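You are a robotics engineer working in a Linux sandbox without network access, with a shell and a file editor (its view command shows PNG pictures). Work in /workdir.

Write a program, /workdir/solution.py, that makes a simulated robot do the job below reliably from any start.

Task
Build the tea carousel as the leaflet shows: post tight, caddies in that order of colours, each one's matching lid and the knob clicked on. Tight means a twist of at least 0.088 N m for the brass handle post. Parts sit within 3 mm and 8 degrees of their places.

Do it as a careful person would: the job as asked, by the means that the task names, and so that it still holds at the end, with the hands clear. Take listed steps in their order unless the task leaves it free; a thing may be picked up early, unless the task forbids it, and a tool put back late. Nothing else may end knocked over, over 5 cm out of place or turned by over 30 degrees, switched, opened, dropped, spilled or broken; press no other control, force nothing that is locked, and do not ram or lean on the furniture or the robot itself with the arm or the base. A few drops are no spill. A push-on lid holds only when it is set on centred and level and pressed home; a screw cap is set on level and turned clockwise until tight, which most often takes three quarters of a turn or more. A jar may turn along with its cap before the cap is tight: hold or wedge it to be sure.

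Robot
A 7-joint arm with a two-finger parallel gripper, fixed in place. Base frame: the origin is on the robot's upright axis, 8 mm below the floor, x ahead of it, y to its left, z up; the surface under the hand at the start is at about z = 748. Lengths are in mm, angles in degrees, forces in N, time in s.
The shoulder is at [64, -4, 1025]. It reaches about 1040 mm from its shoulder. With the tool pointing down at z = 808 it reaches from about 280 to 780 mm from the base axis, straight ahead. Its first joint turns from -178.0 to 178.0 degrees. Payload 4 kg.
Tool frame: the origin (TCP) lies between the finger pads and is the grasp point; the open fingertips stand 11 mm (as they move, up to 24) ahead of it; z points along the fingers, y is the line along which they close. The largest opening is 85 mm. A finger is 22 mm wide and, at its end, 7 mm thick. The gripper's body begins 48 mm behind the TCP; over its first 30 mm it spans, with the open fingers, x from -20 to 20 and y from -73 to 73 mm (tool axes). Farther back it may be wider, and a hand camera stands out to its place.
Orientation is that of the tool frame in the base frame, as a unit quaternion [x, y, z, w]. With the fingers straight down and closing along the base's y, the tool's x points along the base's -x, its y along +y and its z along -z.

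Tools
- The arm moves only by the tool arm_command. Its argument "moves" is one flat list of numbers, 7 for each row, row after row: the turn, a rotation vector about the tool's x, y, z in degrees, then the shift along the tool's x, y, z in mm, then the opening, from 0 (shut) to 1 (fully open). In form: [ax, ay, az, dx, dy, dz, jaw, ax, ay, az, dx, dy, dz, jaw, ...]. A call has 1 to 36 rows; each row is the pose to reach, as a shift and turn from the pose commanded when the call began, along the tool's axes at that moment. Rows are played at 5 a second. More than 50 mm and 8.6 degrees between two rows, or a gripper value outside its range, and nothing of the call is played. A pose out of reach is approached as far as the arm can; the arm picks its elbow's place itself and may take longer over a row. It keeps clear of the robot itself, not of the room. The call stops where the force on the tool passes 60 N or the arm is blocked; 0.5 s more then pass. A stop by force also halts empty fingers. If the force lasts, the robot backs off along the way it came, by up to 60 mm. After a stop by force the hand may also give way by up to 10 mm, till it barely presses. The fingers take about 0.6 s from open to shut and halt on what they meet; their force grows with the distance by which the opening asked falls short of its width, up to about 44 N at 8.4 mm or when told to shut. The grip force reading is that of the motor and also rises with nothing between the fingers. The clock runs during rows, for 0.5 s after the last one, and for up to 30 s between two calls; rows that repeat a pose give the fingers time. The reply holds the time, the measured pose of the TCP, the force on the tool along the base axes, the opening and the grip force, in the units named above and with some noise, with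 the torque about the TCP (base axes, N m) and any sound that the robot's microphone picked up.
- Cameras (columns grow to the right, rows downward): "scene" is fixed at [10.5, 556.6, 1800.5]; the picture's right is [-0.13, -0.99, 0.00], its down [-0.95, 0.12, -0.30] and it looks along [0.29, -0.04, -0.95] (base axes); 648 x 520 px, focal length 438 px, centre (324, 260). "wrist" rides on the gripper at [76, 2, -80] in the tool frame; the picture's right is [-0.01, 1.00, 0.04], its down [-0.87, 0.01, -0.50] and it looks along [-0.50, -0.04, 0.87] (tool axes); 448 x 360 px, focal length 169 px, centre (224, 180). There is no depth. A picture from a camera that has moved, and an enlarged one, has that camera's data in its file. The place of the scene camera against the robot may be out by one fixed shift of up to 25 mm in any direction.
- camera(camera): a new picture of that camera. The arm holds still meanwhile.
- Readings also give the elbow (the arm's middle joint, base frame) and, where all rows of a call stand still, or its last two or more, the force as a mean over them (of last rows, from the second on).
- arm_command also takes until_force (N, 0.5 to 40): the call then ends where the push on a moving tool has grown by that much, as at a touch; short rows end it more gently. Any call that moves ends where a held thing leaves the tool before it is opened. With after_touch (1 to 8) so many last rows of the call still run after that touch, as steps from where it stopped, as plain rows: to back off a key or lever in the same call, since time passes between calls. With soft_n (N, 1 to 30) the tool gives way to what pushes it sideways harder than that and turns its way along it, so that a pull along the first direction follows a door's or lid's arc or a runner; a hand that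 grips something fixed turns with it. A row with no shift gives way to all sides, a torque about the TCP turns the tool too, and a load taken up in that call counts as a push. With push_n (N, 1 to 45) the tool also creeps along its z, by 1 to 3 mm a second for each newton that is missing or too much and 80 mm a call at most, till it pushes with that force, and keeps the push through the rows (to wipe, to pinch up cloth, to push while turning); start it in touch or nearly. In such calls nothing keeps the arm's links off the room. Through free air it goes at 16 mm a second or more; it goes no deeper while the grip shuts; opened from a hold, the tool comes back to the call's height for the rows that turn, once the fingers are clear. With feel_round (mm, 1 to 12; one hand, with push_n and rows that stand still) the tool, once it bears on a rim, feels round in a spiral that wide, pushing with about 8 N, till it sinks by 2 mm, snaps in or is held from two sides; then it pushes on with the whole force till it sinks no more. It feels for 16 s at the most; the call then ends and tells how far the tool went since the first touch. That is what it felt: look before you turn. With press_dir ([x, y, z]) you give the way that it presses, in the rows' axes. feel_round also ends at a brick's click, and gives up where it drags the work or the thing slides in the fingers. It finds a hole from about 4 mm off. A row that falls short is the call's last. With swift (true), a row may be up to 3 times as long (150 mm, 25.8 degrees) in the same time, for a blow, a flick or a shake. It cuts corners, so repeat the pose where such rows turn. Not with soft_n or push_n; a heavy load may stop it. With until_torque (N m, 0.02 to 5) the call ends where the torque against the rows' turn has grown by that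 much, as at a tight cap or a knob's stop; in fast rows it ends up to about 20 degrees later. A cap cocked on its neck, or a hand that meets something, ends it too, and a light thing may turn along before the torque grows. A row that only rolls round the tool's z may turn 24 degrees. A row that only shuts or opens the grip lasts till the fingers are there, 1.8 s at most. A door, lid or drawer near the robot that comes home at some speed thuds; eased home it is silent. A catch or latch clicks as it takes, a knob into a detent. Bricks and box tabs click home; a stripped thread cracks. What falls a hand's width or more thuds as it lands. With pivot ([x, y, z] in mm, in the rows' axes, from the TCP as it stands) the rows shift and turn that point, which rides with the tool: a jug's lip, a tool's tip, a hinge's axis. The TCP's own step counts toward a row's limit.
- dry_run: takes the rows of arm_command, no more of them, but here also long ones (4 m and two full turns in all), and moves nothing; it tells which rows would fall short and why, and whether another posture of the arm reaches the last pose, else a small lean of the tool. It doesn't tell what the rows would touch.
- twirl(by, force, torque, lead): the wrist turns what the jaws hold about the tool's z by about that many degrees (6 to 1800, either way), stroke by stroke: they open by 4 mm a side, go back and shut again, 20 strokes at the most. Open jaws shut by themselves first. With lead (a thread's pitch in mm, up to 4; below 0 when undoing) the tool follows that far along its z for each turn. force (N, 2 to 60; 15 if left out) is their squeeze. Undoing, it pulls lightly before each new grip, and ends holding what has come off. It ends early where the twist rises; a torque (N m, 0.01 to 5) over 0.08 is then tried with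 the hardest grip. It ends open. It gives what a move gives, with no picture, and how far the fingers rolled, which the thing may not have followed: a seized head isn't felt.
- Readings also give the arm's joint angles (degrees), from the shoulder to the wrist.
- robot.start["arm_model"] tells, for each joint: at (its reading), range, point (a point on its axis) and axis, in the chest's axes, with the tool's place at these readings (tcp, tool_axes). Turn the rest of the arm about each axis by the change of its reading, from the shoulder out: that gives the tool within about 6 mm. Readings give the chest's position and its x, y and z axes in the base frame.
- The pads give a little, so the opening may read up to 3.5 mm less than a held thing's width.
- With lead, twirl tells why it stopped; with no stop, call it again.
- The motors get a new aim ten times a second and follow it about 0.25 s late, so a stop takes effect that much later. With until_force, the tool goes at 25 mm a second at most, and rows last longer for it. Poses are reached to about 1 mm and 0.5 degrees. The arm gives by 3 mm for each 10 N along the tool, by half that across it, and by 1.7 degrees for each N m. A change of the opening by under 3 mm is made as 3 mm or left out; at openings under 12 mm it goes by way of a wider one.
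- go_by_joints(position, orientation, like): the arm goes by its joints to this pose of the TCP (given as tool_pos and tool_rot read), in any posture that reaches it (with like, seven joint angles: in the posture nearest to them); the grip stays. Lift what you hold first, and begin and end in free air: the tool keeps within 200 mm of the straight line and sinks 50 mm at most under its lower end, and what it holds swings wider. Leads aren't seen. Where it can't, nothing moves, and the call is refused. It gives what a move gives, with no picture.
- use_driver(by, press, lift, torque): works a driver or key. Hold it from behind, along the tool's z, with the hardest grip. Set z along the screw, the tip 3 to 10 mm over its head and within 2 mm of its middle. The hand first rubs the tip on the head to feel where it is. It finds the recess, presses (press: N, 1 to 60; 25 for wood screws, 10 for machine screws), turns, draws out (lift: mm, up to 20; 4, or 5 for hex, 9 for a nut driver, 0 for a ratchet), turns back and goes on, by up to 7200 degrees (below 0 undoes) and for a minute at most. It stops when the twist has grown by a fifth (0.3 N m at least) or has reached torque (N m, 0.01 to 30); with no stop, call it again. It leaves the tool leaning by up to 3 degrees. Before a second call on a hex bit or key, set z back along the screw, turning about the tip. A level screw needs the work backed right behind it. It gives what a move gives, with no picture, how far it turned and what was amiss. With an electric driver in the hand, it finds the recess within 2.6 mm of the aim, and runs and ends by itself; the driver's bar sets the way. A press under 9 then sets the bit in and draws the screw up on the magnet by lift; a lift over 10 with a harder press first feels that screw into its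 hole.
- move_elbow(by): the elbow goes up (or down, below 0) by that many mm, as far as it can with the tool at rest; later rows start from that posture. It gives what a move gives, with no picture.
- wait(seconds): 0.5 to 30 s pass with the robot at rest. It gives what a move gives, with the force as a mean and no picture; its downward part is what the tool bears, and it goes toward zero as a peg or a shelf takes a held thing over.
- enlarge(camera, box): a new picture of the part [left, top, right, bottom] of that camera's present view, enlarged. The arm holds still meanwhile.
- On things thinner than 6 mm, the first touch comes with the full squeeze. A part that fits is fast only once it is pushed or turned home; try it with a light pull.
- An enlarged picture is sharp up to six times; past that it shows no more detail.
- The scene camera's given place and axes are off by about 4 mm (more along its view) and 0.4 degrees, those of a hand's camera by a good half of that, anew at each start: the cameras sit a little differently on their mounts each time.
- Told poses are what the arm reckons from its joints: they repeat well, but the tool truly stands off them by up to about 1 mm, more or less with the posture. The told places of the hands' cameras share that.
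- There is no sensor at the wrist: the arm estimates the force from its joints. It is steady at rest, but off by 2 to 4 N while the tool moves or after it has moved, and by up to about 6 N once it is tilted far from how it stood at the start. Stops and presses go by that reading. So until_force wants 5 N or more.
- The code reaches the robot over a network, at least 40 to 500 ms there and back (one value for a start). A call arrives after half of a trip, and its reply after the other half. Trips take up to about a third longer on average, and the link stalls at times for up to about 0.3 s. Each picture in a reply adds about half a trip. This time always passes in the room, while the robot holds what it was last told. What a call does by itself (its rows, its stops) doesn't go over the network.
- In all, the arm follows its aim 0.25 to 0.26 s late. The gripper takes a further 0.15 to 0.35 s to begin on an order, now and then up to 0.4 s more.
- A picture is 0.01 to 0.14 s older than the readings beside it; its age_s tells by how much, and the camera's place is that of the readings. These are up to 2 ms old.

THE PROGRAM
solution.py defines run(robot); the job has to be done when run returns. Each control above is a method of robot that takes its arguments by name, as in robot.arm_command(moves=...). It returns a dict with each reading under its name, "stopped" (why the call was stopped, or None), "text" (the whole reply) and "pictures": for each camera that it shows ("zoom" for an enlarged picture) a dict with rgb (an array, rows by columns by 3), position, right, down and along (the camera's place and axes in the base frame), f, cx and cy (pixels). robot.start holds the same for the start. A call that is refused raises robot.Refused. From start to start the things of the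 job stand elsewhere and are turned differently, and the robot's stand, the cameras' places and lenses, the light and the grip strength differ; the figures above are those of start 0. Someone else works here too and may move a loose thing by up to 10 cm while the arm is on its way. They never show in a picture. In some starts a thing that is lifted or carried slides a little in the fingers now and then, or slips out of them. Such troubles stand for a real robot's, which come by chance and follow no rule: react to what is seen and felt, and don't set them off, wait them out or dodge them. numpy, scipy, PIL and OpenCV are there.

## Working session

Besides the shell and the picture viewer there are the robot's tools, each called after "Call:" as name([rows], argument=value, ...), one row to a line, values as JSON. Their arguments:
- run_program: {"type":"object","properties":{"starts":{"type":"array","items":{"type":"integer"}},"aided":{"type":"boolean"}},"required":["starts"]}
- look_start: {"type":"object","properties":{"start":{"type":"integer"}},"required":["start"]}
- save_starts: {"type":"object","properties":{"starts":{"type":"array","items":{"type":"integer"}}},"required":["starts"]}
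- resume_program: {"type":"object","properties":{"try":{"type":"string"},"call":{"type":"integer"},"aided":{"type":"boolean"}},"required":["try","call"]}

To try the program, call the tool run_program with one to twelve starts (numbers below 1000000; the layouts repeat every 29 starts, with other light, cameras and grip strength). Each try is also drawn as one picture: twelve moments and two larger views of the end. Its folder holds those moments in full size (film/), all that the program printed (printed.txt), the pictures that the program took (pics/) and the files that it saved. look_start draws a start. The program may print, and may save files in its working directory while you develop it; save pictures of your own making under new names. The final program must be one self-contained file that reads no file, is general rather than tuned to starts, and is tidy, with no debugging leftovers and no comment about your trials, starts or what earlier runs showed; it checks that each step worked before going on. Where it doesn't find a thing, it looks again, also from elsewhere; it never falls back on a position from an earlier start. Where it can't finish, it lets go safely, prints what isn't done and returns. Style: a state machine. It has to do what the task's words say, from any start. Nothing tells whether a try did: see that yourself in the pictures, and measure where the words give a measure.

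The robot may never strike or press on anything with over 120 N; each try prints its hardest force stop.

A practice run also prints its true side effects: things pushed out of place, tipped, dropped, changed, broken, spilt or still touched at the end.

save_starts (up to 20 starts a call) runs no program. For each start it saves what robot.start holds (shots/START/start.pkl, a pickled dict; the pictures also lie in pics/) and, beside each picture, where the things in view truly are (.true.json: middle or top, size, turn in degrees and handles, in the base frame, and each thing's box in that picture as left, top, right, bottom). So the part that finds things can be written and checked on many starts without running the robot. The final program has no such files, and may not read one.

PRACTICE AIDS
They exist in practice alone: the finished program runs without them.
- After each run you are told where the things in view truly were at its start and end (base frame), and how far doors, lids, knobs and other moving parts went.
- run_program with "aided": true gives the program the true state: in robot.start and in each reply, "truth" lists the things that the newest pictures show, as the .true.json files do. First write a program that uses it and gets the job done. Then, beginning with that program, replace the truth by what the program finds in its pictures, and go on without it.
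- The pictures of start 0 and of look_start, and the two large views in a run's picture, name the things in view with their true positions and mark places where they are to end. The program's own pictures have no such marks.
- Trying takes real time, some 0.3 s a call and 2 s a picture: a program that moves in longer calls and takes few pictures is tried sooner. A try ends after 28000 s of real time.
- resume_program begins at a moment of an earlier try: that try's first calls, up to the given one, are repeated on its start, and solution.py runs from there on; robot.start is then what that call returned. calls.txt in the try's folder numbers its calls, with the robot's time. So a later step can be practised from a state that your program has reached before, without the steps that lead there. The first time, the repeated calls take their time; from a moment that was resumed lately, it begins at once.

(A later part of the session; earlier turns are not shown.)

View /workdir/runs/038_start17/film.png

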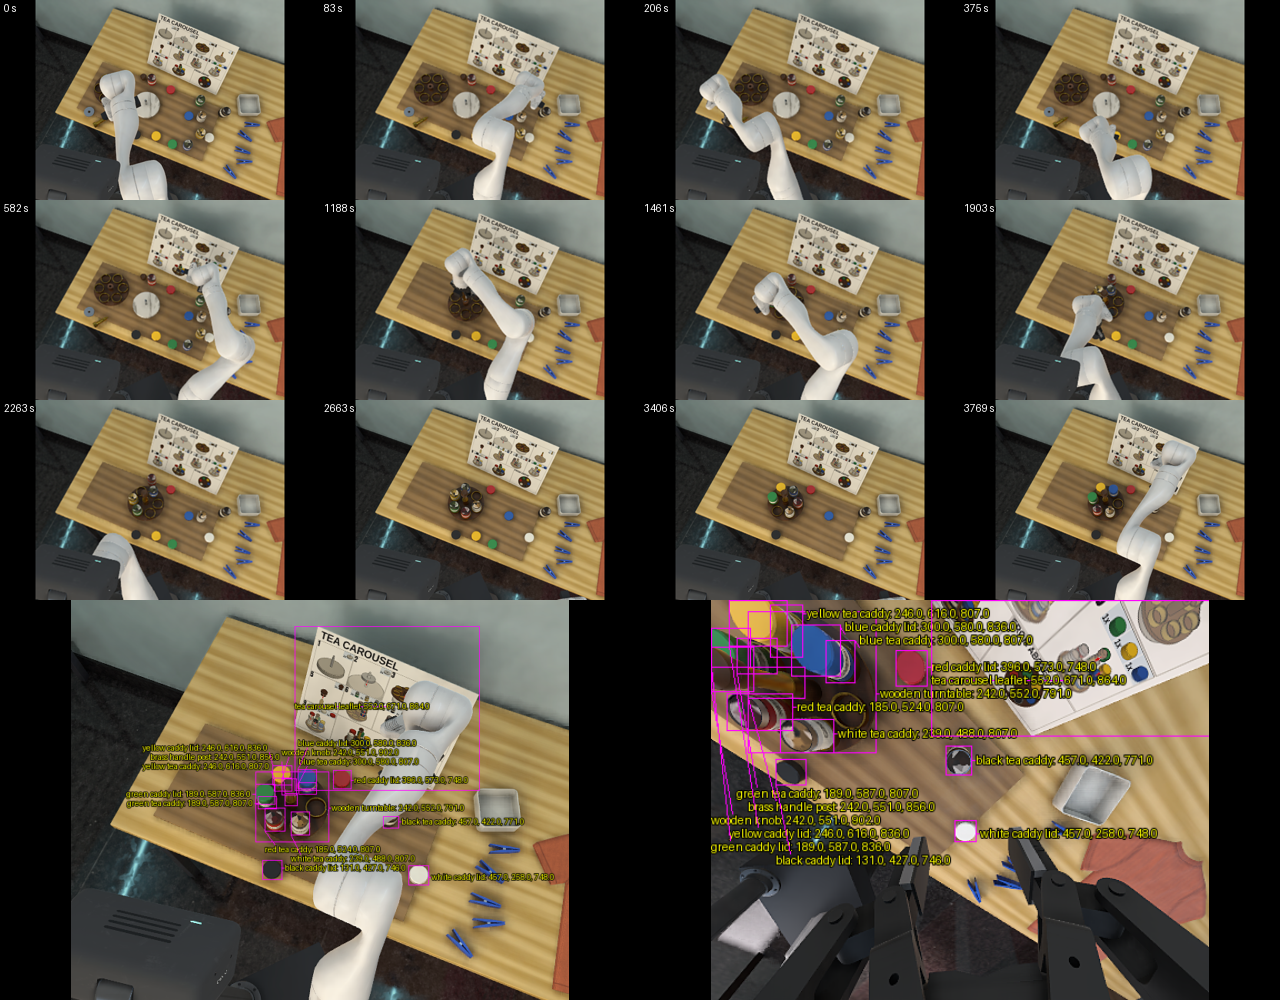

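```bash
cd /workdir && cat src/k_job.py
```

```text
# ---------------------------------------------------------------- the state machine

class State(Enum):
    MEASURE = auto()    # find the foot, the kit's size and the cameras' errors
    READ = auto()       # read the order of colours off the leaflet
    SURVEY = auto()     # find the parts
    SEARCH = auto()     # find the parts that have moved or are still missing
    CHOOSE = auto()     # decide what is to be done next
    TURN = auto()       # turn the turntable till the next ring is handy
    PICK = auto()       # get hold of the part in work
    PULL = auto()       # slide a foot that stands too far off toward the robot
    LIFT = auto()       # lift the part and see how it sits in the fingers
    FREE = auto()       # make room round a part that cannot be gripped
    PUT_ASIDE = auto()  # put the held part on the board, to make room or to grip it anew
    MOUNT = auto()      # set the held part in its place
    CHECK = auto()      # see that the part sits in its place
    SCREW = auto()      # turn the post till it is tight
    PRESS = auto()      # press a lid or the knob till it clicks
    RECOVER = auto()    # after a setback: free the hand and look again
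    REVIEW = auto()     # look the finished carousel over
    RETIRE = auto()     # let go and take the hand away
    REPORT = auto()
    END = auto()


MOST_TRIES = 10
MOUNTING_LEAN = 32.0
DETOUR = 2.0  # what it costs to put a part down and grip it anew
EASY_REACH = 680.0  # from the shoulder's axis, for an upright tool over the post


def is_near(part, other):
    return length(part.middle - other.middle) < 3 and angle_between(part.axis, other.axis) < 5


class Job:
    """Each state has a method of its name, which gives the next state or raises a Setback."""

    def __init__(self, robot):
        self.robot = robot
        self.arm = Arm(robot)
        self.eye = HandCamera(self.arm)
        self.bench = Bench()
        self.planner = Planner(self.arm, self.eye, self.bench)
        self.hand = Hand(self.arm, self.planner, self.bench)
        self.lookout = Lookout(self.hand, self.eye)
        self.carousel = None
        self.site = None      # where the foot is to stand
        self.name = "foot"    # the part in work
        self.goals = []       # where it may be put aside; none if it is to be mounted
        self.done = ["foot"]
        self.tries = Counter()
        self.failed_grips = defaultdict(list)
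        self.searches = Counter()  # how often each part that is missing has been searched for

    def run(self):
        state = State.MEASURE
        while state is not State.END:
            try:
                state = getattr(self, state.name.lower())()
            except Exception as setback:  # whatever went wrong, the hand has to let go safely
                print(f"Setback in {state.name} ({self.name}): {setback}")
                self.tries[self.name] += 1
                if state is State.RETIRE:
                    state = State.REPORT
                else:
                    state = State.RECOVER if self.tries[self.name] < MOST_TRIES else State.RETIRE

    def count(self, what, most):
        self.tries[self.name, what] += 1
        if self.tries[self.name, what] > most:
            raise Setback(f"no headway with {what}")

    def measure(self):
        self.lookout.measure_kit(thorough=self.tries["foot"] > 1)
        return State.READ

    def read(self):
        self.name = "leaflet"
        self.carousel = Carousel(self.bench, self.lookout.read_leaflet())
        print("Colours, clockwise from above:", ", ".join(self.carousel.colours))
        return State.SURVEY

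    def survey(self):
        self.lookout.find_missing(thorough=False)
        return State.SEARCH

    def search(self):
        self.lookout.find_moved()
        self.lookout.find_missing(thorough=bool(self.searches))
        return State.CHOOSE

    def choose(self):
        carousel = self.carousel
        self.name, self.goals = next((name for name in self.bench.kit if name not in self.done), None), []
        if self.name is None:
            return State.REVIEW
        missing = [name for name in self.bench.kit if name not in self.bench.parts]
        self.searches = Counter({name: self.searches[name] for name in missing})
        if any(self.searches[name] < (2 if name in ("foot", self.name) else 1) for name in missing):
            self.searches.update(missing)
            return State.SEARCH
        if "foot" in missing or self.name in missing:
            return State.RETIRE
        if self.name in carousel.mounted:
            return State.CHECK
        self.site = carousel.anchor.pose.p
        if "turntable" not in carousel.mounted:
            self.make_room()
        elif kind_of(self.name) in RIDERS:
            if not carousel.riders():
                carousel.spin(60 * round(wrap(self.ring_heading() - 110) / -60))
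            if self.turn_needed():
                return State.TURN
        return State.PICK

    def make_room(self):
        """Turns first to parts that the turntable would cover or that may roll off, then to a foot too far away."""
        foot = self.bench.parts["foot"]
        away = flat(foot.pose.p - self.arm.shoulder)
        if length(away) > EASY_REACH + 8 and self.name == "bearing":
            self.site = foot.pose.p - unit(away) * (length(away) - EASY_REACH + 5)
            self.name, self.goals = "foot", [foot.at(Pose(self.site, foot.pose.R))]
        rim = SHAPES["turntable"].radius * foot.size
        for part in self.bench.others("turntable", "bearing", *self.carousel.mounted):
            covered = np.linalg.norm((part.hull() - self.site)[:, :2], axis=1).min() < rim + 6
            by_edge = part.lowest < self.bench.level - 0.7 * BOARD_THICKNESS and (part.middle - self.site) @ away < 0
            if covered or (by_edge and 60 < part.tilt < 120):
                self.name, self.goals = part.name, self.waiting_places(part)

    def waiting_places(self, part, axes=()):
        """The part on free spots of the board, as it rests or with these axes, in which x is the way from the robot."""
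        places, axes = [], axes or ([UP] if part.tilt < 40 else lying_axes(part))
        for spot, axis in product(self.bench.free_spots(part, self.arm.shoulder, self.site), axes):
            axis = turn(UP * self.arm.bearing(spot)) @ axis
            places.append(part.at(Pose(spot, np.column_stack([*across(axis), axis]))).resting(axis, spot))
        return places

    def ring_heading(self):
        """Which way the ring in work lies from the post; 0 is straight away from the robot."""
        centre = self.carousel.anchor.pose.p
        return wrap(azimuth(self.carousel.seat(self.name).pose.p - centre) - self.arm.bearing(centre))

    def turn_needed(self):
        """The least turn of the turntable that brings the ring in work within easy reach."""
        centre, seat = self.carousel.anchor.pose.p, self.carousel.seat(self.name)
        out = unit(flat(seat.pose.p - centre))
        tools = [Pose(flat(seat.pose.p) + UP * (centre[2] + 75), attitude(azimuth(out), np.cross(UP, out) * lean))
                 for lean in (0, 10)]

        def trouble(angle):
            poses = [tool.turned(UP * angle, centre) for tool in tools]
            return max(self.planner.effort(pose) + self.bench.crowding(pose, 55, self.bench.parts) for pose in poses)

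        troubles = {angle: trouble(angle) for angle in range(-190, 191, 10)}
        if troubles[0] < min(troubles.values()) + 0.5:
            return 0
        return min(range(-180, 181, 10), key=lambda a: max(troubles[a - 10], troubles[a + 10]) + abs(a) / 150)

    def turn(self):
        self.count("turning", 6)
        needed = self.turn_needed()
        for angle in (np.clip(needed, -most, most) for most in (90, 60, 30)):
            arc = self.planner.stroke(self.carousel.anchor, angle)
            if arc:
                self.hand.sweep(arc)
                self.carousel.spin(angle)
                self.lookout.follow(self.carousel)
                self.check_rings()
                return State.CHOOSE
        raise Setback("the turntable cannot be turned")

    def plan_grip(self, part):
        """A grip that gets the part to its goal or, where that is much easier, into a better posture on a free spot."""
        failed = self.failed_grips[part.name]
        if self.goals:
            return self.planner.transfer(part, self.goals, failed=failed)[1]
        aim = [self.carousel.seat(part.name)], MOUNTING_LEAN
        best, grip = self.planner.transfer(part, *aim, failed)
        detours = [] if part.kind == "turntable" else [[UP]] if part.tilt < 40 else [[UP], lying_axes(part)]
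        for count, axes in enumerate(detours, 1):
            goals = self.waiting_places(part, axes)
            if goals and best > DETOUR * count + 2:
                cost, other = self.planner.transfer(part, goals, failed=failed)
                if other:
                    goal = self.planner.landing(part, other, goals)[1][0]
                    self.bench.add(goal)
                    cost = max(cost, min(self.planner.transfer(goal, *aim)[0], 15)) + DETOUR * count
                    self.bench.add(part)
                if cost < best:
                    best, grip, self.goals = cost, other, goals
            aim = goals, MOST_LEAN
        return grip

    def pick(self):
        self.count("picking", 3 * MOST_TRIES)
        part, failed = self.bench.parts[self.name], self.failed_grips[self.name]
        grip = self.plan_grip(part)
        if grip is None or len(failed) >= 3 * (1 + self.tries[self.name, "making room"]):
            return State.FREE
        rise = max(part.hull()[:, 2].max() + 20, self.bench.level + 70) - grip.tips()[:, 2].min()
        self.hand.travel(self.arm.within_reach(grip.tool.shifted(grip.way_out * rise)), grip.opening)
        shift, lean = (1.2, 0.4) if part.tilt < 4 else ((1.2, 1.2, 0.2), 2)
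        seen = self.lookout.glance(part, shift, lean, 1)
        self.bench.add(seen)
        if not is_near(seen, part):
            return State.CHOOSE
        grip.tool = grip.tool.turned(swing(part.axis, seen.axis), part.middle).shifted(seen.middle - part.middle)
        failed.append(grip)
        self.hand.take(seen, grip)
        failed.clear()
        return State.PULL if part.kind == "foot" else State.LIFT

    def pull(self):
        self.arm.move(self.arm.pose.shifted(flat(self.site - self.hand.held.pose.p)).raised(1), shift=4)
        self.hand.let_go()
        self.look_again()
        return State.CHOOSE

    def lift(self):
        self.hand.lift()
        taken = self.hand.held
        self.lookout.find_held()
        if taken.middle[2] - self.hand.held.middle[2] > 6:
            raise Setback(f"the {self.name} slid in the fingers")
        return State.PUT_ASIDE if self.goals else State.MOUNT

    def free(self):
        """Turns to the part's nearest loose neighbour or, with none to be moved, drags the part into more room."""
        self.count("making room", MOST_TRIES)
        part = self.bench.parts[self.name]
        gaps = {other: other.distance(part.hull()).min() for other in self.bench.loose() if other is not part}
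        for other in sorted(gaps, key=gaps.get):
            if gaps[other] < 50 and self.planner.transfer(other, self.waiting_places(other))[1]:
                self.name, self.goals = other.name, self.waiting_places(other)
                return State.PICK
        stroke = self.planner.drag(part, self.site)
        if stroke is None:
            raise Setback(f"there is no way to get at the {part.name}")
        self.hand.sweep(stroke)
        self.bench.add(part.at(part.pose.shifted((stroke[-1].p - stroke[0].p) / 2)))
        self.look_again()
        return State.CHOOSE

    def put_aside(self):
        self.put_down(self.goals)
        self.look_again()
        return State.CHOOSE

    def put_down(self, goals):
        """Sets the held part on the bench, at the best of these goals."""
        hand = self.hand
        _, way = self.planner.landing(hand.held, hand.grip, goals)
        if way is None:
            raise Setback(f"there is no place for the {hand.load.name} as it sits in the fingers")
        goal, tool = way
        hand.travel(tool.raised(35))
        if hand.feel_down(tool.raised(-BOARD_THICKNESS - 4)) > BOARD_THICKNESS + 10:
            self.lookout.find_held()
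            if hand.held.lowest > self.bench.level + 6:
                self.bench.blocked.append(goal.middle)
                raise Setback(f"something is in the way of the {goal.name}")
        hand.let_go()

    def look_again(self):
        """Renews what is known of the loose part in work."""
        if self.name in self.bench.parts and self.name not in self.carousel.mounted[1:]:
            self.lookout.register(self.bench.parts.pop(self.name))

    def mount(self):
        hand, joint, seat = self.hand, JOINTS[kind_of(self.name)], self.carousel.seat(self.name)
        self.count("mounting", 2 * MOST_TRIES)
        _, way = self.planner.landing(hand.held, hand.grip, [seat], MOUNTING_LEAN + 8)
        if way is None:
            raise Setback(f"the {self.name} has shifted in the fingers")
        hand.travel(way[1].raised(joint.entry * seat.size + 18))
        carried = hand.held
        view = self.lookout.find_held(also=[seat])
        if not is_near(hand.held, carried):
            return State.MOUNT
        if self.name != "turntable":
            base = self.lookout.refit(self.carousel.base(self.name), view, (1.2, 1.2, 0.6), 0.3, 1.5)
            seat = self.carousel.seat(self.name, base)
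        self.arm.clicked = False
        hand.slide_on(seat, joint)
        hand.let_go()
        self.carousel.mounted.append(self.name)
        return State.CHECK

    def is_seated(self, name):
        """Whether a picture from where the hand is shows the part in its place."""
        seat = self.carousel.seat(name)
        try:
            part = self.lookout.glance(seat, 1.2, 1.5, 1)
        except Setback:
            return False
        proud = JOINTS[seat.kind].proud
        off = part.pose.p - seat.pose.p - UP * proud
        return length(flat(off)) < 3 and abs(off[2]) < 3 + proud and part.tilt < 5

    def verify(self, name):
        """Whether the part sits in its place, as seen from here or else from one of two other sides."""
        sights = []
        while not self.is_seated(name):
            if len(sights) == 2:
                return False
            self.hand.travel(self.planner.viewpoint(self.carousel.seat(name), sights) or self.arm.pose, FULL_OPENING)
            sights.append(self.eye.place(self.arm.pose).R[:, 2])
        return True

    def redo(self, name, why):
        """Counts a mounted part as loose again."""
        self.name = name
        self.carousel.mounted.remove(name)
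        self.done = [other for other in self.done if other in self.carousel.mounted]
        raise Setback(f"the {name} {why}")

    def check_rings(self):
        """Sees that the caddies that have been set still stand in their rings."""
        for colour, uppermost in {rider.colour: rider for rider in self.carousel.riders()}.items():
            if uppermost.name in self.done and not self.verify(uppermost.name):
                name = self.carousel.unite(colour) if uppermost.kind == "lid" else uppermost.name
                self.redo(name, "has left its ring")

    def check(self):
        self.lookout.follow(self.carousel)
        if not self.verify(self.name):
            self.redo(self.name, "does not sit in its place")
        if self.name == "post":
            return State.SCREW
        return State.PRESS if JOINTS[kind_of(self.name)].proud else self.tick_off()

    def tick_off(self):
        self.done.append(self.name)
        return State.CHOOSE

    def screw(self):
        """Turns the post till the foot and the turntable go along with it, and then tightens it."""
        for _ in range(9):
            self.hand.screw_stroke(self.bench.parts["post"])
            if self.turntable_went_along():
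                break
        twist = self.hand.tighten(self.bench.parts["post"])
        self.hand.draw_off(self.bench.parts["post"].top[2])
        if twist < 1.5 * TIGHT:
            raise Setback(f"the post took a twist of only {twist:.2f} N m")
        print(f"The post took a twist of {twist:.2f} N m.")
        self.lookout.follow(self.carousel)
        return self.tick_off()

    def turntable_went_along(self):
        before = self.carousel.anchor
        view, around = self.eye.picture(before.hull(), 5), self.bench.around(before)
        after = max((try_fit(before.at(before.pose.turned(UP * angle, before.pose.p)), view, around, 1.0, 0.2, 5)
                     for angle in (0, -15, -30, -45)), key=evidence)
        turned = wrap(azimuth(after.pose.R[:, 0]) - azimuth(before.pose.R[:, 0]))
        self.carousel.spin(turned)
        return abs(wrap(6 * turned)) / 6 > 5

    def press(self):
        for _ in range(2):
            if not self.arm.clicked:
                self.hand.press_home(self.bench.parts[self.name])
                self.lookout.follow(self.carousel)
        if not self.arm.clicked:
            self.redo(self.name, "did not click on")
        return self.tick_off()

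    def free_hand(self):
        """Puts down what the hand holds, as it lies in the fingers, and brings the hand up."""
        hand = self.hand
        self.arm.stay(4)
        if hand.has_hold and length(flat(hand.held.middle - hand.origin.middle)) < 12:
            hand.feel_down(self.arm.pose.raised(hand.origin.lowest - hand.held.lowest - 4))
            hand.let_go()
        elif hand.has_hold:
            self.arm.move(self.arm.within_reach(self.arm.pose.raised(20)), shift=10)
            self.put_down(self.waiting_places(hand.held, [UP, *lying_axes(hand.held), -UP]))
        else:
            if hand.load:
                self.bench.add(hand.held.resting(hand.held.axis, flat(hand.held.middle) + UP * self.bench.level))
            hand.load = None
            hand.draw_off(max(self.arm.pose.p[2], self.bench.level + 70))

    def recover(self):
        self.free_hand()
        if self.carousel is None:
            return State.READ if self.bench.parts else State.MEASURE
        self.look_again()
        if "foot" in self.bench.parts:
            self.lookout.follow(self.carousel)
            self.check_rings()
        return State.SEARCH

    def review(self):
        self.name = "carousel"
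        self.lookout.follow(self.carousel)
        self.check_rings()
        return State.RETIRE

    def retire(self):
        arm, hand = self.arm, self.hand
        try:
            self.free_hand()
        except (Setback, self.robot.Refused):
            arm.move(arm.pose.at_height(self.bench.level), shift=4, until_force=TOUCH)
            hand.draw_off(arm.pose.p[2] + 40)
        arm.move(arm.within_reach(arm.pose.at_height(max(arm.pose.p[2], self.bench.level + 300))))
        return State.REPORT

    def report(self):
        steps = self.bench.kit if self.carousel else ["the whole carousel"]
        undone = [name for name in steps if name not in self.done]
        print("Not done: " + ", ".join(undone) if undone else "The carousel is built.")
        return State.END


def run(robot):
    Job(robot).run()
```

```bash
cd /workdir && cat src/j_look.py src/i_hand.py
```

```text
# ---------------------------------------------------------------- looking round

USUAL, SURE, CREDIBLE = 0.63, 0.5, 0.3  # qualities of a close fit
TILTS = {"foot": [0], "turntable": [0], "bearing": [0, 16], "post": [95, 84, 105, 0], "knob": [0, 18, 90, 180],
         "caddy": [0, 18, 90, 60, 180], "lid": [0, 17, 180, 90], "tin": [0, 18, 90, 60]}
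NEAREST = 285.0  # from the shoulder's axis; nearer than that is the robot's own stand
SIZES = np.arange(0.82, 1.21, 0.02)


def evidence(part):
    """The length of the edges that a picture bears out, less what chance would give."""
    return (part.quality - 0.25) * part.outline_seen


def try_fit(part, view, others, shift, lean, spin=0.0, more_views=()):
    """Like fit, but a part that is out of sight comes back with no quality."""
    try:
        return fit(part, [view, *more_views], shift, lean, spin, others)
    except Setback:
        return replace(part, quality=0.0, outline_seen=1e4)


def marble_white(foot, view):
    return np.percentile(sample(view.rgb, view.project(foot.skin(view))), 65, axis=0)


class Lookout:
    """Finds things roughly in the scene camera's picture and closely with the wrist camera."""

    # For measuring the kit: heading, lean sideways, distance, and how far off the picture's middle the foot is seen.
    ROUND = ((90, 0, 360, 0.45), (90, 30, 240, 0.15), (0, 15, 420, 0), (0, 0, 190, 0), (-90, 0, 360, -0.45),
             (-90, 30, 240, -0.15))

    def __init__(self, hand, eye):
        self.hand, self.eye, self.arm, self.bench, self.planner = hand, eye, hand.arm, hand.bench, hand.planner
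        self.scene = View.of(self.arm.robot.start["pictures"]["scene"])
        self.scene_error, self.scene_white = np.zeros(3), None
        self.middle = self.scene.ground(self.scene.centre, self.bench.level)
        self.size = 1.0

    def overview(self):
        """Swings the arm aside, takes a fine picture with the scene camera, and swings back."""
        arm, robot, ahead = self.arm, self.arm.robot, self.arm.bearing(self.middle)

        def folded(bearing):
            return Pose(flat(arm.shoulder) + compass(bearing) * 285 + UP * (self.bench.level + 345),
                        attitude(bearing + 90))

        aside = min(ahead - 90, ahead + 90, key=abs)
        way = np.linspace(ahead + wrap(arm.bearing(arm.pose.p) - ahead), aside, 4)
        arm.move(arm.within_reach(arm.pose.at_height(max(arm.pose.p[2], self.bench.level + 240))),
                 *map(folded, way[1:]))
        whole = robot.camera(camera="scene")["pictures"]["scene"]
        rows, columns = np.array(whole["rgb"].shape[:2]) / 3
        boxes = [[float(v) for v in (i * columns, j * rows, (i + 1) * columns, (j + 1) * rows)]
                 for j in range(3) for i in range(3)]
        tiles = [robot.enlarge(camera="scene", box=box)["pictures"]["zoom"] for box in boxes]
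        arm.move(folded((aside + ahead) / 2))
        self.scene = View.of(stitch(whole, tiles, 3), self.scene_white)
        self.scene.pose = self.scene.pose.shifted(self.scene_error)

    def look_at(self, part, margin, shunned=()):
        tool = self.planner.viewpoint(part, shunned)
        if tool is None:
            return None
        self.hand.travel(tool, FULL_OPENING, tolerance=100.0)
        return self.eye.picture(part.hull(), margin)

    def searches(self, thorough):
        """The scene camera's picture to search in; if thorough, then the wrist camera's, of carousel and bench."""
        leaflet, ahead = self.bench.leaflet, self.arm.bearing(self.middle)
        screens = [replace(leaflet, pose=leaflet.pose.shifted(leaflet.pose.R[:, 1] * 75))] if leaflet else []

        def on_bench(view, place, reach):
            search = Search(view, place, reach, screens)
            search.open &= np.linalg.norm((search.places - self.arm.shoulder)[..., :2], axis=2) > NEAREST
            return search

        middle = flat(self.middle) + UP * (self.bench.level - BOARD_THICKNESS / 2)
        yield on_bench(self.scene, middle, 560)
        if not thorough:
            return
        foot, sights = self.bench.parts.get("foot"), []
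        for view in (self.look_at(foot, 50, sights) for _ in range(2) if foot):
            if view:
                sights.append(view.pose.R[:, 2])
                for height in (42, 95) if "turntable" in self.bench.mounted else (18,):
                    yield Search(view, foot.on_axis(height), 105)
        for radius, arc in ((r, 180 * k) for r, most in ((560, 2), (390, 2), (730, 3)) for k in range(-most, most + 1)):
            place = flat(self.arm.shoulder) + compass(ahead + np.degrees(arc / radius)) * radius + UP * middle[2]
            view = self.look_at(Part("plate", Pose(place, np.eye(3)), 1.5), 25)
            if view:
                yield on_bench(view, place, 140)

    def feet(self, search, level):
        """Likely poses of the foot while its size is unknown, best first."""
        models = [Part("foot", Pose(UP * (level - search.places[0, 0, 2]), np.eye(3)), size) for size in SIZES]
        fits = [try_fit(guess, search.view, (), (2, 2, 4), 0.5)
                for guess in search.guesses(models, paints_of("foot"))[:3]]
        return sorted((foot for foot in fits if foot.quality > 0.25), key=lambda foot: -foot.quality)

    def measure_kit(self, thorough):
        """Finds the foot, and from views round it the kit's size and the errors of both cameras."""
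        self.overview()
        rough = next((foot for search in self.searches(thorough) for foot in self.feet(search, self.bench.level)), None)
        if rough is None:
            raise Setback("the foot is not in sight")
        foot, shots = rough, []
        for heading, lean, distance, off in self.ROUND:
            heading += self.arm.bearing(foot.pose.p)
            R = attitude(heading, np.cross(compass(heading), UP) * lean)
            sight = self.eye.told.p + distance * unit([-0.27, off, 1])
            self.arm.move(self.arm.within_reach(Pose(foot.on_axis(30) - R @ sight, R)), opening=FULL_OPENING)
            doubt = 25 if shots else 60
            view = self.eye.picture(foot.hull(), doubt)
            view.white = marble_white(foot, view)
            found = self.feet(Search(view, flat(foot.pose.p) + UP * self.bench.level, doubt), self.bench.level)
            if not found:
                raise Setback("the foot is not where it was seen")
            foot = found[0]
            shots.append((self.arm.pose, view, foot))
        foot, _ = self.eye.calibrate(shots)
        for tool, view, _ in shots:
            view.pose = self.eye.place(tool)
        shots = [(tool, view, fit(foot, [view], 0.7, 0.2)) for tool, view, _ in shots]
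        foot, disagreement = self.eye.calibrate(shots)
        seen = max((try_fit(foot.at(foot.pose.shifted([x, y, 0])), self.scene, (), (8, 8, 20), 0.3)
                    for x, y in product((-15, 0, 15), repeat=2)), key=evidence)
        seen = try_fit(seen, self.scene, (), (3, 3, 12), 0.3)
        if disagreement > 0.6 or (seen.quality < 0.25 and not thorough):
            raise Setback("the views of the foot disagree")
        self.eye.white = np.median([marble_white(foot, view) for _, view, _ in shots], 0)
        self.eye.gain = float(np.clip(USUAL / np.mean([fitted.quality for _, _, fitted in shots]), 1.0, 1.5))
        if seen.quality >= 0.25:
            self.scene_error, self.scene_white = foot.pose.p - seen.pose.p, marble_white(seen, self.scene)
            self.scene.pose, self.scene.white = self.scene.pose.shifted(self.scene_error), self.scene_white
        self.middle, self.size, self.bench.level = foot.pose.p, foot.size, float(foot.pose.p[2])
        self.bench.add(foot)
        self.bench.note_board(foot)

    def leaflet_views(self):
        yield self.scene
        out = compass(self.arm.bearing(self.middle))
        for sideways, height in ((0, 230), (-90, 210), (90, 210)):
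            tool = Pose(self.middle + np.cross(UP, out) * sideways + UP * height,
                        attitude(azimuth(out), np.cross(out, UP) * 35))
            self.hand.travel(tool, FULL_OPENING)
            yield self.eye.picture(self.bench.leaflet.hull() if self.bench.leaflet else self.middle + out * 250,
                                   20 if self.bench.leaflet else 300)

    def read_leaflet(self):
        for view in self.leaflet_views():
            self.bench.leaflet = self.bench.leaflet or Leaflet.find(view, self.middle - UP * BOARD_THICKNESS,
                                                                    self.arm.bearing(self.middle))
            colours = self.bench.leaflet and self.bench.leaflet.read(view)
            if colours:
                return colours
        raise Setback("the leaflet cannot be read")

    def match(self, guess, view, shift, lean):
        """The part near this guess that the view bears out best, either way up, with its colour."""
        around = self.bench.around(guess)
        starts = [guess] if guess.kind in ("foot", "turntable", "bearing") else [guess, guess.flipped()]
        lean = min(lean, 1.5) if guess.radius > 50 else lean
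        fits = [try_fit(try_fit(start, view, around, shift, lean, 4), view, around, 1, lean / 4, 1) for start in starts]
        part = max(fits, key=lambda found: evidence(found) - 25 * (found.tilt > 140))
        part, paint = painted(part, view, around)
        part.quality *= min(1.0, 0.5 + 2.5 * paint) * (part.colour in paints_of(part.kind))
        return part

    def identify(self, guess, view):
        """The part of the guess's kind that the view shows at about that place, however it lies."""
        part = self.match(guess, view, (2.5, 2.5, 4), 7)
        if part.quality < SURE:
            level = max(guess.lowest, self.bench.level - BOARD_THICKNESS / 2)
            search, paints = Search(view, flat(guess.middle) + UP * level, 36), paints_of(guess.kind)
            guesses = [other for tilt in TILTS[guess.kind]
                       for other in search.guesses(postures(guess, [tilt]), paints, self.bench.beside(level))[:1]]
            part = max([part, *(self.match(other, view, (2, 2, 4), 8) for other in guesses)], key=evidence)
        return part

    def inspect(self, guess):
        """The part that close pictures show at the place of this guess, or None; a tilted one takes two pictures."""
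        views = []
        while len(views) < 3:
            view = self.look_at(guess, 32, [earlier.pose.R[:, 2] for earlier in views])
            part = view and self.identify(guess, view)
            if part is None or part.quality < CREDIBLE:
                return None
            if evidence(part) > 2 * part.extent:
                if part.quality > SURE and part.tilt < 4:
                    return part
                if views and length(part.middle - guess.middle) < 7:
                    agreed = try_fit(part, view, self.bench.around(part), 2, 2, 0.5, views[-1:])
                    if agreed.quality > CREDIBLE:
                        return agreed
            views.append(view)
            guess = replace(part, colour=guess.colour)
        return part if part.quality > SURE and evidence(part) > 3 * part.extent else None

    def register(self, guess):
        """Inspects a guess and notes the part found there."""
        if not any(overlap(guess, other) for other in self.bench.loose()):
            part = self.inspect(replace(guess, colour=""))
            if part:
                self.bench.admit(part)

    def find_moved(self):
        """Looks again at the loose parts that the scene camera no longer shows in their places."""
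        self.overview()
        moved = []
        for part in self.bench.loose():
            seen = try_fit(part, self.scene, self.bench.around(part), 2, 1, 1)
            if seen.quality < 0.25 or painted(seen, self.scene, self.bench.around(part))[1] < 0.1:
                moved.append(self.bench.parts.pop(part.name))
        for part in moved:
            self.register(part)

    def find_missing(self, thorough):
        """Looks for the parts whose places are unknown: first as they mostly rest, then in other ways."""
        kinds, missing = ("turntable", "tin", "caddy", "lid", "bearing", "knob", "post", "foot"), self.bench.missing
        for search in self.searches(thorough):
            for rank, kind in product(range(5), kinds):
                if missing(kind) and rank < len(TILTS[kind]):
                    models = postures(Part(kind, Pose(np.zeros(3), np.eye(3)), self.size), [TILTS[kind][rank]])
                    guesses = search.guesses(models, missing(kind), self.bench.beside(search.level))
                    least = (0.15 if kind == "post" else 0.33) * (0.7 if thorough else 1.0)
                    for guess in guesses[:len(missing(kind)) + 1 + thorough]:
                        if missing(kind) and guess.quality > least:
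                            self.register(guess)
            if not any(map(missing, kinds)):
                break
        self.bench.clutter = Clutter(self.scene, self.middle - UP * BOARD_THICKNESS,
                                     [self.bench.leaflet, *self.bench.others()])

    def refit(self, part, view, shift, lean, spin=0.0):
        """A part whose pose is about known, fitted to this view; the guess is widened once if that goes badly."""
        held = [self.hand.held] if self.hand.load and self.hand.load.name != part.name else []
        around = self.bench.around(part) + held
        found = try_fit(part, view, around, shift, lean, spin)
        if found.quality < SURE:
            wide = try_fit(part, view, around, 3 * np.array(shift), 3 * lean, 3 * spin)
            wide = try_fit(wide, view, around, shift, lean, spin)
            found = wide if wide.quality > found.quality + 0.04 else found
        if found.quality < CREDIBLE:
            raise Setback(f"the {part.name} is not where it was expected")
        return found

    def glance(self, part, shift, lean, spin=0.0):
        """Fits a part to a picture taken from where the hand is."""
        return self.refit(part, self.eye.picture(part.hull(), 12), shift, lean, spin)

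    def find_held(self, also=()):
        """Sees how the held part sits in the fingers; gives the view, which shows these other parts too."""
        hand, tool = self.hand, self.arm.pose
        hand.check_hold()
        held = hand.held
        view = self.eye.picture(np.vstack([held.hull(), held.hull() - UP * 20, *(part.hull() for part in also)]), 20)
        around = self.bench.around(held)
        if try_fit(held, view, around, 1.5, 2, 1).quality < SURE:
            pads = tool.outward([0, 0, fingertip(hand.load_width) - 6])
            starts = [held.at(held.pose.shifted(-hand.grip.way_out * slide).turned(tool.R[:, 1] * swung, pads))
                      for slide, swung in product(range(0, 36, 7), (0, -15, 15, -35, 35))]
            held = max((try_fit(start, view, around, 2.5, 6, 2) for start in starts), key=evidence)
        hand.held = self.refit(held, view, 1.5, 2, 1)
        return view

    def follow(self, carousel):
        """Brings the carousel's place and turn up to date, also where it has been pushed a good way."""
        anchor = carousel.anchor
        if self.fit_carousel(carousel):
            return
        search = Search(self.eye.picture(anchor.hull(), 110), anchor.pose.p, 120)
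        rim = Part("foot" if anchor.kind == "foot" else "plate", Pose(np.zeros(3), np.eye(3)), anchor.size)
        place = search.places.reshape(-1, 3)[search.merit(rim, search.open).argmax()]
        carousel.follow(anchor.at(Pose(place, anchor.pose.R)))
        if not self.fit_carousel(carousel):
            carousel.follow(anchor)
            raise Setback("the carousel is not where it was")

    def fit_carousel(self, carousel):
        """Fits the carousel to a close picture; tells whether that worked."""
        anchor = carousel.anchor
        view = self.look_at(anchor, 15)
        if view is None:
            return False
        trials = []
        for angle in (0, -20, 20) if anchor.kind == "turntable" else (0,):
            carousel.follow(anchor)
            carousel.spin(angle)
            for spread in (3.0, 0.7):
                carousel.follow(try_fit(carousel.anchor, view, self.bench.around(anchor), spread, 0.2, 2.5 * spread))
            trials.append(carousel.anchor)
            if carousel.anchor.quality > SURE:
                break
        best = max(trials, key=lambda trial: trial.quality)
        carousel.follow(best if best.quality > CREDIBLE else anchor)
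        if best.quality > CREDIBLE and carousel.riders():
            self.tell_rings_apart(carousel, view)
        return best.quality > CREDIBLE

    def tell_rings_apart(self, carousel, view):
        """The rings are alike, so only the colours on them tell by which sixth the turntable is turned."""
        merits = []
        for _ in range(6):
            merits.append(sum(likeness(view.colours(rider.skin(view, self.bench.around(rider))),
                                       [paints_of(rider.kind)[rider.colour]]).sum() for rider in carousel.riders()))
            carousel.spin(60)
        carousel.spin(60 * np.argmax(merits) * (max(merits) > 2 * merits[0] + 40))

# ---------------------------------------------------------------- what the hand does

TOUCH = 7.0
ARM_GIVE = 0.6  # mm for each N along the tool
HARDEST_PRESS = 53.0
TIGHT = 0.088


class Hand:
    """Grips, carries, sets, presses and twists, and keeps track of what it holds."""

    def __init__(self, arm, planner, bench):
        self.arm, self.planner, self.bench = arm, planner, bench
        self.load = None  # the held part, posed in the tool frame
        self.load_width = 0.0
        self.origin = None  # the held part as it lay

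    @property
    def held(self):
        return self.load.at(self.arm.pose @ self.load.pose)

    @held.setter
    def held(self, part):
        self.load = part.at(self.arm.pose.inverse() @ part.pose)

    @property
    def grip(self):
        return Grip(self.arm.pose, self.load_width)

    @property
    def has_hold(self):
        return self.load is not None and self.arm.width > 4.0

    def travel(self, goal, opening=None, **options):
        """Goes to goal on a clear way, more slowly with a load."""
        widths = [self.arm.width] if opening is None else np.linspace(self.arm.width, min(opening, FULL_OPENING), 3)
        points = np.vstack([hand_points(round(width)) for width in widths])
        if self.load:
            points, options["shift"] = np.vstack([points, self.load.hull()]), ROW_SHIFT / 2
        self.arm.go(*self.planner.route(goal, points, bool(self.load)), opening=opening, **options)

    def check_hold(self):
        if self.load and not self.has_hold:
            raise Setback(f"the {self.load.name} slipped out of the fingers")

    def feel_down(self, goal, speed=2.5):
        """Moves to goal or to a touch that is felt twice; gives how far above goal it ended."""
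        for _ in range(5):
            before = self.arm.pose.p
            stopped = self.arm.move(goal, shift=speed, until_force=TOUCH)
            self.check_hold()
            if not stopped or length(self.arm.pose.p - before) < 1.0:
                break
        return self.arm.pose.p[2] - goal.p[2]

    def line_up(self, goal):
        """Comes down to goal in short steps, each of which takes out what is left of the joints' play."""
        for height in (7.0, 4.5, 2.0, 0.0):
            self.arm.go(goal.raised(height))
            if length(flat(self.arm.pose.p - goal.p)) < 0.2:
                break

    def close_on(self, grip, name):
        """Comes down round a part and shuts the fingers on it."""
        if not self.arm.is_at(grip.tool, 3.0) and self.feel_down(grip.tool, 4.8) > 1.5:
            raise Setback(f"the fingers met something beside the {name}")
        if not self.arm.is_at(grip.tool, 0.4):
            self.arm.move(grip.tool)
        self.arm.set_jaw(0)
        if abs(self.arm.width - grip.width) > 4.0:
            raise Setback(f"the fingers did not get hold of the {name}")

    def take(self, part, grip):
        self.close_on(grip, part.name)
        self.held, self.load_width, self.origin = part, self.arm.width, part
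        del self.bench.parts[part.name]

    def lift(self):
        """Lifts the held part clear; one that is too heavy for the outstretched arm is brought nearer step by step."""
        arm, aside = self.arm, self.bench.out_from_under(self.held)
        if aside.any():
            arm.go(arm.pose.raised(2).shifted(aside), shift=6)
        goal = arm.pose.raised(25)
        for _ in range(5):
            if "left the tool" in (arm.move(goal, shift=10) or ""):
                raise Setback(f"the {self.load.name} slipped out of the fingers")
            if arm.is_at(goal, 3.0):
                return
            steps = compass(arm.bearing(goal.p) + np.array([180, 155, 205, 130, 230])) * 15
            goal = goal.shifted(max(steps, key=lambda step: min(self.bench.gaps(self.held.hull() + step).min(), 6)))
        raise Setback(f"the {self.load.name} cannot be lifted")

    def tool_for(self, place, like):
        """The pose of the tool, turned much like that one, which has the held part in this place."""
        R = turn(swing(like.R @ self.load.axis, place.axis)) @ like.R
        return Pose(place.pose.p - R @ self.load.pose.p, R)

    def slide_on(self, seat, joint):
        """Lowers the held part into its seat, and feels for the opening where it meets a rim."""
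        arm, home = self.arm, self.tool_for(seat, self.arm.pose)
        entry, rest = joint.entry * seat.size, joint.proud * seat.size
        self.line_up(home.raised(entry + 2.5))
        for _ in range(4):
            self.feel_down(home.raised(rest - 4), 2.5 if entry < 20 else 4.0)
            if arm.pose.p[2] - home.p[2] < min((entry + rest) / 2, 9.0):
                return
            if length(flat(self.held.pose.p - seat.pose.p)) > 7:
                break
            arm.stay(6, push_n=9, feel_round=3, press_dir=[float(v) for v in -arm.pose.R[2]])
            home = home.shifted(flat(arm.pose.p - home.p))
            arm.move(arm.pose.raised(9 * ARM_GIVE))
        raise Setback(f"the {seat.name} does not go on")

    def let_go(self):
        """Opens a little and draws the fingers off the part."""
        part, self.load = self.held, None
        self.bench.add(part)
        self.draw_off(part.hull()[:, 2].max())

    def draw_off(self, top):
        self.arm.set_jaw(self.arm.width + RELEASE_PLAY)
        grip = Grip(self.arm.pose, self.arm.width)
        rise = max(top + 12 - grip.tips()[:, 2].min(), 12.0)
        self.arm.move(self.arm.within_reach(grip.tool.shifted(grip.way_out * rise)), shift=12)

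    def press_home(self, part):
        """Presses the part's top with the shut fingers, harder and harder, till it clicks."""
        arm, tool = self.arm, self.planner.fingertip_on(part.top, part.name)
        if tool is None:
            raise Setback(f"the {part.name} is out of reach")
        self.travel(tool.raised(20), opening=0.0)
        arm.set_jaw(0)
        idle, arm.clicked = arm.force[2], False
        self.feel_down(tool.raised(-5))
        aim = 0.0
        while not arm.clicked and arm.force[2] - idle < HARDEST_PRESS and arm.pose.p[2] > tool.p[2] - 10 and aim < 60:
            step = 3.0 if arm.force[2] - idle < 38 else 1.5
            aim += step
            if arm.move(arm.pose.raised(-step)):
                break
        arm.move(arm.pose.raised(aim + 4), shift=6)
        arm.go(tool.raised(20))

    def screw_stroke(self, post):
        """Takes the post from above and turns it clockwise as far as the wrist goes."""
        self.grip_post(post, 135)
        self.arm.roll_by(min(self.arm.roll + 160, 290), advance=0.6)
        self.arm.set_jaw(self.arm.width + 10)

    def tighten(self, post):
        """Twists the post, pressing the foot onto the board till it holds against that; gives the twist."""
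        arm = self.arm

        def mean_twist():
            readings = []
            for _ in range(10):
                arm.roll_by(3.5)
                readings.append(arm.twist)
            return np.mean(readings)

        self.grip_post(post, 70)
        arm.set_jaw(arm.width + 10)
        idle = mean_twist()
        arm.set_jaw(0)
        for push in (2, 12, 22):
            arm.stay(6, push_n=push)
            twist = float(mean_twist() - idle)
            if twist > 3 * TIGHT:
                break
        arm.move(arm.pose.raised(push * ARM_GIVE))
        arm.set_jaw(arm.width + 10)
        return twist

    def grip_post(self, post, heading):
        hold = HOLDS["post"][0]
        width = hold.diameter * post.size
        tool = Pose(post.on_axis(hold.height) + UP * (fingertip(width) - hold.depth),
                    attitude(self.arm.bearing(post.pose.p) + heading))
        if length(tool.p - self.arm.pose.p) > 5:
            self.travel(self.arm.within_reach(tool.raised(65)), opening=width + 14)
            self.arm.go(tool.raised(50))
        else:
            self.arm.roll_by(np.clip(self.arm.joints(self.arm.pose)[6] - heading, self.arm.roll - 165, 300))
        self.close_on(Grip(Pose(tool.p, attitude(heading_and_lean(self.arm.pose.R)[0])), width), "post")

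    def sweep(self, poses):
        """Sets the shut fingers down at the first of these poses, follows them, and rises again."""
        arm = self.arm
        self.travel(arm.within_reach(poses[0].raised(70)), opening=0.0)
        arm.set_jaw(0)
        if self.feel_down(poses[0], 4.8) > 6:
            raise Setback("the fingers met something on the way down")
        arm.move(*poses, shift=6, spin=4, until_force=14)
        arm.move(arm.within_reach(arm.pose.raised(70)), shift=20)
```

```bash
cd /workdir && tail -130 runs/038_start17/calls.txt | cut -c1-220
```

```text
1143 3454.7 s enlarge
1144 3466.5 s arm_command
1145 3466.7 s enlarge
1146 3472.9 s arm_command
1147 3473.1 s enlarge
1148 3480.3 s arm_command
1149 3481.6 s arm_command
1150 3481.7 s enlarge
1151 3491.5 s arm_command
1152 3491.6 s enlarge
1153 3494.1 s arm_command
1154 3494.3 s enlarge
1155 3498.2 s arm_command
1156 3498.3 s enlarge
1157 3523.3 s arm_command
1158 3523.5 s enlarge
1159 3527.0 s arm_command
1160 3528.2 s arm_command
1161 3530.1 s arm_command
1162 3532.0 s arm_command
1163 3532.2 s enlarge
1164 3541.2 s arm_command
1165 3546.5 s arm_command
1166 3551.2 s arm_command
1167 3552.8 s arm_command
1168 3554.4 s arm_command
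1169 3556.4 s arm_command
1170 3558.7 s arm_command
1171 3558.9 s enlarge
1172 3573.7 s arm_command
1173 3573.9 s enlarge
1174 3577.3 s arm_command
1175 3578.6 s arm_command
1176 3580.4 s arm_command
1177 3582.3 s arm_command
1178 3582.4 s enlarge
1179 3591.0 s arm_command
1180 3591.2 s enlarge
1181 3592.8 s arm_command
1182 3594.1 s arm_command
1183 3595.3 s arm_command
1184 3596.6 s arm_command
1185 3599.7 s arm_command
1186 3601.8 s arm_command
1187 3603.6 s arm_command
1188 3606.6 s arm_command
1189 3606.7 s enlarge
1190 3607.5 s enlarge
1191 3612.3 s arm_command
1192 3612.5 s enlarge
1193 3617.1 s arm_command
1194 3618.3 s arm_command
1195 3620.2 s arm_command
1196 3622.0 s arm_command
1197 3622.2 s enlarge
1198 3628.2 s arm_command
1199 3628.3 s enlarge
1200 3629.9 s arm_command
1201 3631.2 s arm_command
1202 3634.0 s arm_command
1203 3635.7 s arm_command
1204 3637.6 s arm_command
1205 3641.3 s arm_command
1206 3641.5 s enlarge
1207 3642.4 s enlarge
1208 3645.5 s arm_command
1209 3646.7 s arm_command
1210 3649.9 s arm_command
1211 3651.8 s arm_command
1212 3653.7 s arm_command
1213 3655.2 s arm_command
1214 3656.6 s arm_command
1215 3657.9 s arm_command
1216 3661.8 s arm_command
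1217 3661.9 s enlarge
1218 3668.2 s arm_command
1219 3668.3 s enlarge
1220 3672.1 s arm_command
1221 3672.2 s enlarge
1222 3675.9 s arm_command
1223 3677.1 s arm_command
1224 3679.0 s arm_command
1225 3680.9 s arm_command
1226 3681.0 s enlarge
1227 3691.3 s arm_command
1228 3691.5 s enlarge
1229 3693.5 s arm_command
1230 3695.4 s arm_command
1231 3700.6 s arm_command
1232 3701.8 s arm_command
1233 3703.3 s arm_command
1234 3705.1 s arm_command
1235 3707.3 s arm_command
1236 3708.6 s arm_command
1237 3710.0 s arm_command
1238 3711.9 s arm_command
1239 3713.9 s arm_command
1240 3715.1 s arm_command
1241 3716.6 s arm_command
1242 3718.4 s arm_command
1243 3720.6 s arm_command
1244 3721.9 s arm_command
1245 3723.4 s arm_command
1246 3725.2 s arm_command
1247 3727.2 s arm_command
1248 3728.4 s arm_command
1249 3729.9 s arm_command
1250 3731.7 s arm_command
1251 3733.8 s arm_command
1252 3735.1 s arm_command
1253 3736.6 s arm_command
1254 3738.4 s arm_command
1255 3740.3 s arm_command
1256 3741.6 s arm_command
1257 3743.1 s arm_command
1258 3744.9 s arm_command
1259 3746.9 s arm_command
1260 3748.2 s arm_command
1261 3749.7 s arm_command
1262 3751.5 s arm_command
1263 3753.4 s arm_command
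1264 3754.7 s arm_command
1265 3756.2 s arm_command
1266 3758.0 s arm_command
1267 3760.0 s arm_command
1268 3761.4 s arm_command
1269 3762.7 s arm_command
1270 3764.3 s arm_command
1271 3767.0 s arm_command
1272 3769.1 s arm_command
```

```bash
cd /workdir && ls runs/038_start17/pics | tail -80 | tr '\n' ' '; cat tmp/mont.py; cat exp/full.py; cat exp/dev.py | head -120
```

```text
935_zoom.json 935_zoom.png 937_zoom.json 937_zoom.png 938_zoom.json 938_zoom.png 940_scene.json 940_scene.png 941_zoom.json 941_zoom.png 942_zoom.json 942_zoom.png 943_zoom.json 943_zoom.png 944_zoom.json 944_zoom.png 945_zoom.json 945_zoom.png 946_zoom.json 946_zoom.png 947_zoom.json 947_zoom.png 948_zoom.json 948_zoom.png 949_zoom.json 949_zoom.png 953_zoom.json 953_zoom.png 955_zoom.json 955_zoom.png 957_zoom.json 957_zoom.png 959_zoom.json 959_zoom.png 961_zoom.json 961_zoom.png 963_zoom.json 963_zoom.png 965_zoom.json 965_zoom.png 967_zoom.json 967_zoom.png 969_scene.json 969_scene.png 970_zoom.json 970_zoom.png 971_zoom.json 971_zoom.png 972_zoom.json 972_zoom.png 973_zoom.json 973_zoom.png 974_zoom.json 974_zoom.png 975_zoom.json 975_zoom.png 976_zoom.json 976_zoom.png 977_zoom.json 977_zoom.png 978_zoom.json 978_zoom.png 981_zoom.json 981_zoom.png 983_zoom.json 983_zoom.png 985_zoom.json 985_zoom.png 987_zoom.json 987_zoom.png 989_zoom.json 989_zoom.png 992_zoom.json 992_zoom.png 994_zoom.json 994_zoom.png 997_zoom.json 997_zoom.png 999_zoom.json 999_zoom.png import sys
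from PIL import Image
out=sys.argv[1]; cols=int(sys.argv[2]); sc=float(sys.argv[3]); fs=sys.argv[4:]
ims=[Image.open(f).convert('RGB') for f in fs]
ims=[i.resize((int(i.width*sc),int(i.height*sc)),Image.LANCZOS) if sc!=1 else i for i in ims]
w=max(i.width for i in ims);h=max(i.height for i in ims)
m=Image.new('RGB',(w*cols,h*((len(ims)+cols-1)//cols)))
for k,i in enumerate(ims): m.paste(i,((k%cols)*w,(k//cols)*h))
m.save(out)
def _pk(p): return (p.kind,p.pose.p,p.pose.R,p.size,p.colour,p.quality)
def _d(p): return f'{p.name} {p.pose.p.round(1).tolist()} t{p.tilt:.1f} q{p.quality:.2f} e{evidence(p):.0f}'
def run(robot):
    robot=Spy(robot); say=robot.say; J=Job(robot); dump=[]; t0=time.time()
    pic=HandCamera.picture
    def picture(s,*a): v=pic(s,*a); v.n=robot.n; return v
    HandCamera.picture=picture
    def note(what,g,view,res,extra=None):
        dump.append(dict(what=what,n=view.n,guess=_pk(g),res=res and _pk(res),error=J.eye.error,white=view.white,level=J.bench.level,bench=[_pk(p) for p in J.bench.others()],held=J.hand.load and _pk(J.hand.held),extra=extra))
    def truth(p):
        c=[(length(np.array(t['centre'])-p.middle),n,t) for n,t in robot.truth.items()]
        if not c: return ''
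        d,n,t=min(c,key=lambda x:x[0]); return f"| {n} {(p.middle-t['centre']).round(1).tolist()} t{t['tilt']}" if d<40 else '| nothing'
    idf=Lookout.identify
    def identify(s,g,view): r=idf(s,g,view); note('id',g,view,r); say('id',view.n,f'g{g.quality:.2f} t{g.tilt:.0f} ->',_d(r),'d',round(length(r.middle-g.middle),1),truth(r)); return r
    Lookout.identify=identify
    rf=Lookout.refit
    def refit(s,g,view,*a):
        try: r=rf(s,g,view,*a)
        except Setback: note('refit',g,view,None,a); say('refit',view.n,'FAILED',g.name); raise
        note('refit',g,view,r,a); say('refit',view.n,_d(r),'d',(r.pose.p-g.pose.p).round(1).tolist(),truth(r)); return r
    Lookout.refit=refit
    fo=Lookout.follow
    def follow(s,c):
        a=c.anchor; fo(s,c); b=c.anchor; say('follow',robot.n,_d(b),'d',(b.pose.p-a.pose.p).round(1).tolist(),'spin',round(wrap(azimuth(b.pose.R[:,0])-azimuth(a.pose.R[:,0])),1),truth(b))
    Lookout.follow=follow
    tr=Planner.transfer
    def transfer(s,*a,**k): r=tr(s,*a,**k); say('plan',round(r[0],1),r[1] and (r[1].family[1:],round(lean_of(r[1].tool)),round(r[1].opening))); return r
    Planner.transfer=transfer
    for st in State:
        if st is State.END: continue
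        def wrap_(st=st,f=getattr(J,st.name.lower())):
            def g():
                say('STATE',st.name,J.name,'n',robot.n,'t',robot.last['t'],'real',round(time.time()-t0))
                if DEV_STOP(J,st) and st not in (State.RETIRE,State.REPORT): return State.RETIRE
                try: return f()
                except Setback as e: say('SETBACK',st.name,J.name,e); raise
                except Exception: say('SETBACK EXC',traceback.format_exc()); raise
            return g
        setattr(J,st.name.lower(),wrap_())
    try: J.run()
    except Exception: traceback.print_exc(); say(traceback.format_exc())
    finally: pickle.dump(dump,open('dump.pkl','wb')); say('END real',round(time.time()-t0))
def DEV_STOP(J,st): return sum(v for k,v in J.tries.items() if isinstance(k,str))>=12

import json, pickle, time, traceback
DEV_MODEL={'at': [46.62, 15.32, -1.07, 87.85, 0.19, 76.88, 132.27], 'range': [[-175.0, 175.0], [-126.0, 126.0], [-175.0, 175.0], [2.0, 145.0], [-175.0, 175.0], [-117.0, 117.0], [-175.0, 175.0]], 'point': [[60.0, 0.0, -128.4], [63.9, -3.7, 0.0], [106.7, 32.3, 202.9], [140.2, 77.0, 405.8], [272.0, 231.5, 358.4], [341.2, 307.9, 334.2], [340.8, 308.1, 166.8]], 'axis': [[0.0, 0.0, 1.0], [-0.7269, 0.6868, 0.0], [-0.1815, -0.1921, -0.9645], [-0.7391, 0.6735, 0.005], [-0.655, -0.7205, 0.2278], [-0.7397, 0.673, 0.0018], [0.0019, -0.0006, 1.0]], 'slides': [False, False, False, False, False, False, False], 'tcp': [340.5, 308.2, 24.7], 'tool_axes': [[-1.0, 0.0005, 0.0019], [0.0005, 1.0, 0.0006], [-0.0019, 0.0006, -1.0]]}
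class Spy:
    """dev only: logs every call"""
    def __init__(s, robot):
        s.r=robot; s.start=robot.start; s.Refused=robot.Refused; s.n=0; s.log=open('log.txt','w'); s.last=robot.start; s.meta={}
        s.start.setdefault('arm_model',DEV_MODEL); s.truth={}; s.note(s.start)
    def note(s,r):
        for t in r.get('truth',[]) or []: s.truth[t['name']]=t
    def say(s,*a):
        print('#',*a,file=s.log,flush=True)
    def __getattr__(s,name):
        f=getattr(s.r,name)
        def g(**k):
            try: r=f(**k)
            except s.Refused as e:
                s.n+=1; print(s.n,name,'REFUSED',e,file=s.log,flush=True); raise
            s.n+=1; s.note(r)
            kk={a:(len(b)//7 if a=='moves' else (np.round(b,2).tolist() if not isinstance(b,(str,bool)) else b)) for a,b in k.items()}
            if 'tool_pos' in r:
                s.last=r
                extra=[l for l in r['text'].split('\n') if l.split(':')[0] not in ('t','tool_pos','tool_rot','force','mean force','moment','gripper_width','gripper_force','joint angles','elbow','chest position','chest axes',"joints allow a turn about the tool's z of")]
                print(s.n,name[:5],kk,'t',r['t'],'p',r['tool_pos'],'F',r.get('mean force',r['force']),'M',r['moment'],'w',r['gripper_width'],r['gripper_force'],'q',[round(q) for q in r['joint angles']],extra or '',file=s.log,flush=True)
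            elif r['pictures']:
                s.meta[s.n]=dict(cam=k['camera'],pos=s.last['tool_pos'],rot=s.last['tool_rot'],w=s.last['gripper_width'],truth=r.get('truth'))
                json.dump(s.meta,open('meta.json','w'))
                print(s.n,name,kk,file=s.log,flush=True)
            else: print(s.n,name,kk,r['text'],file=s.log,flush=True)
            return r
        return g
```

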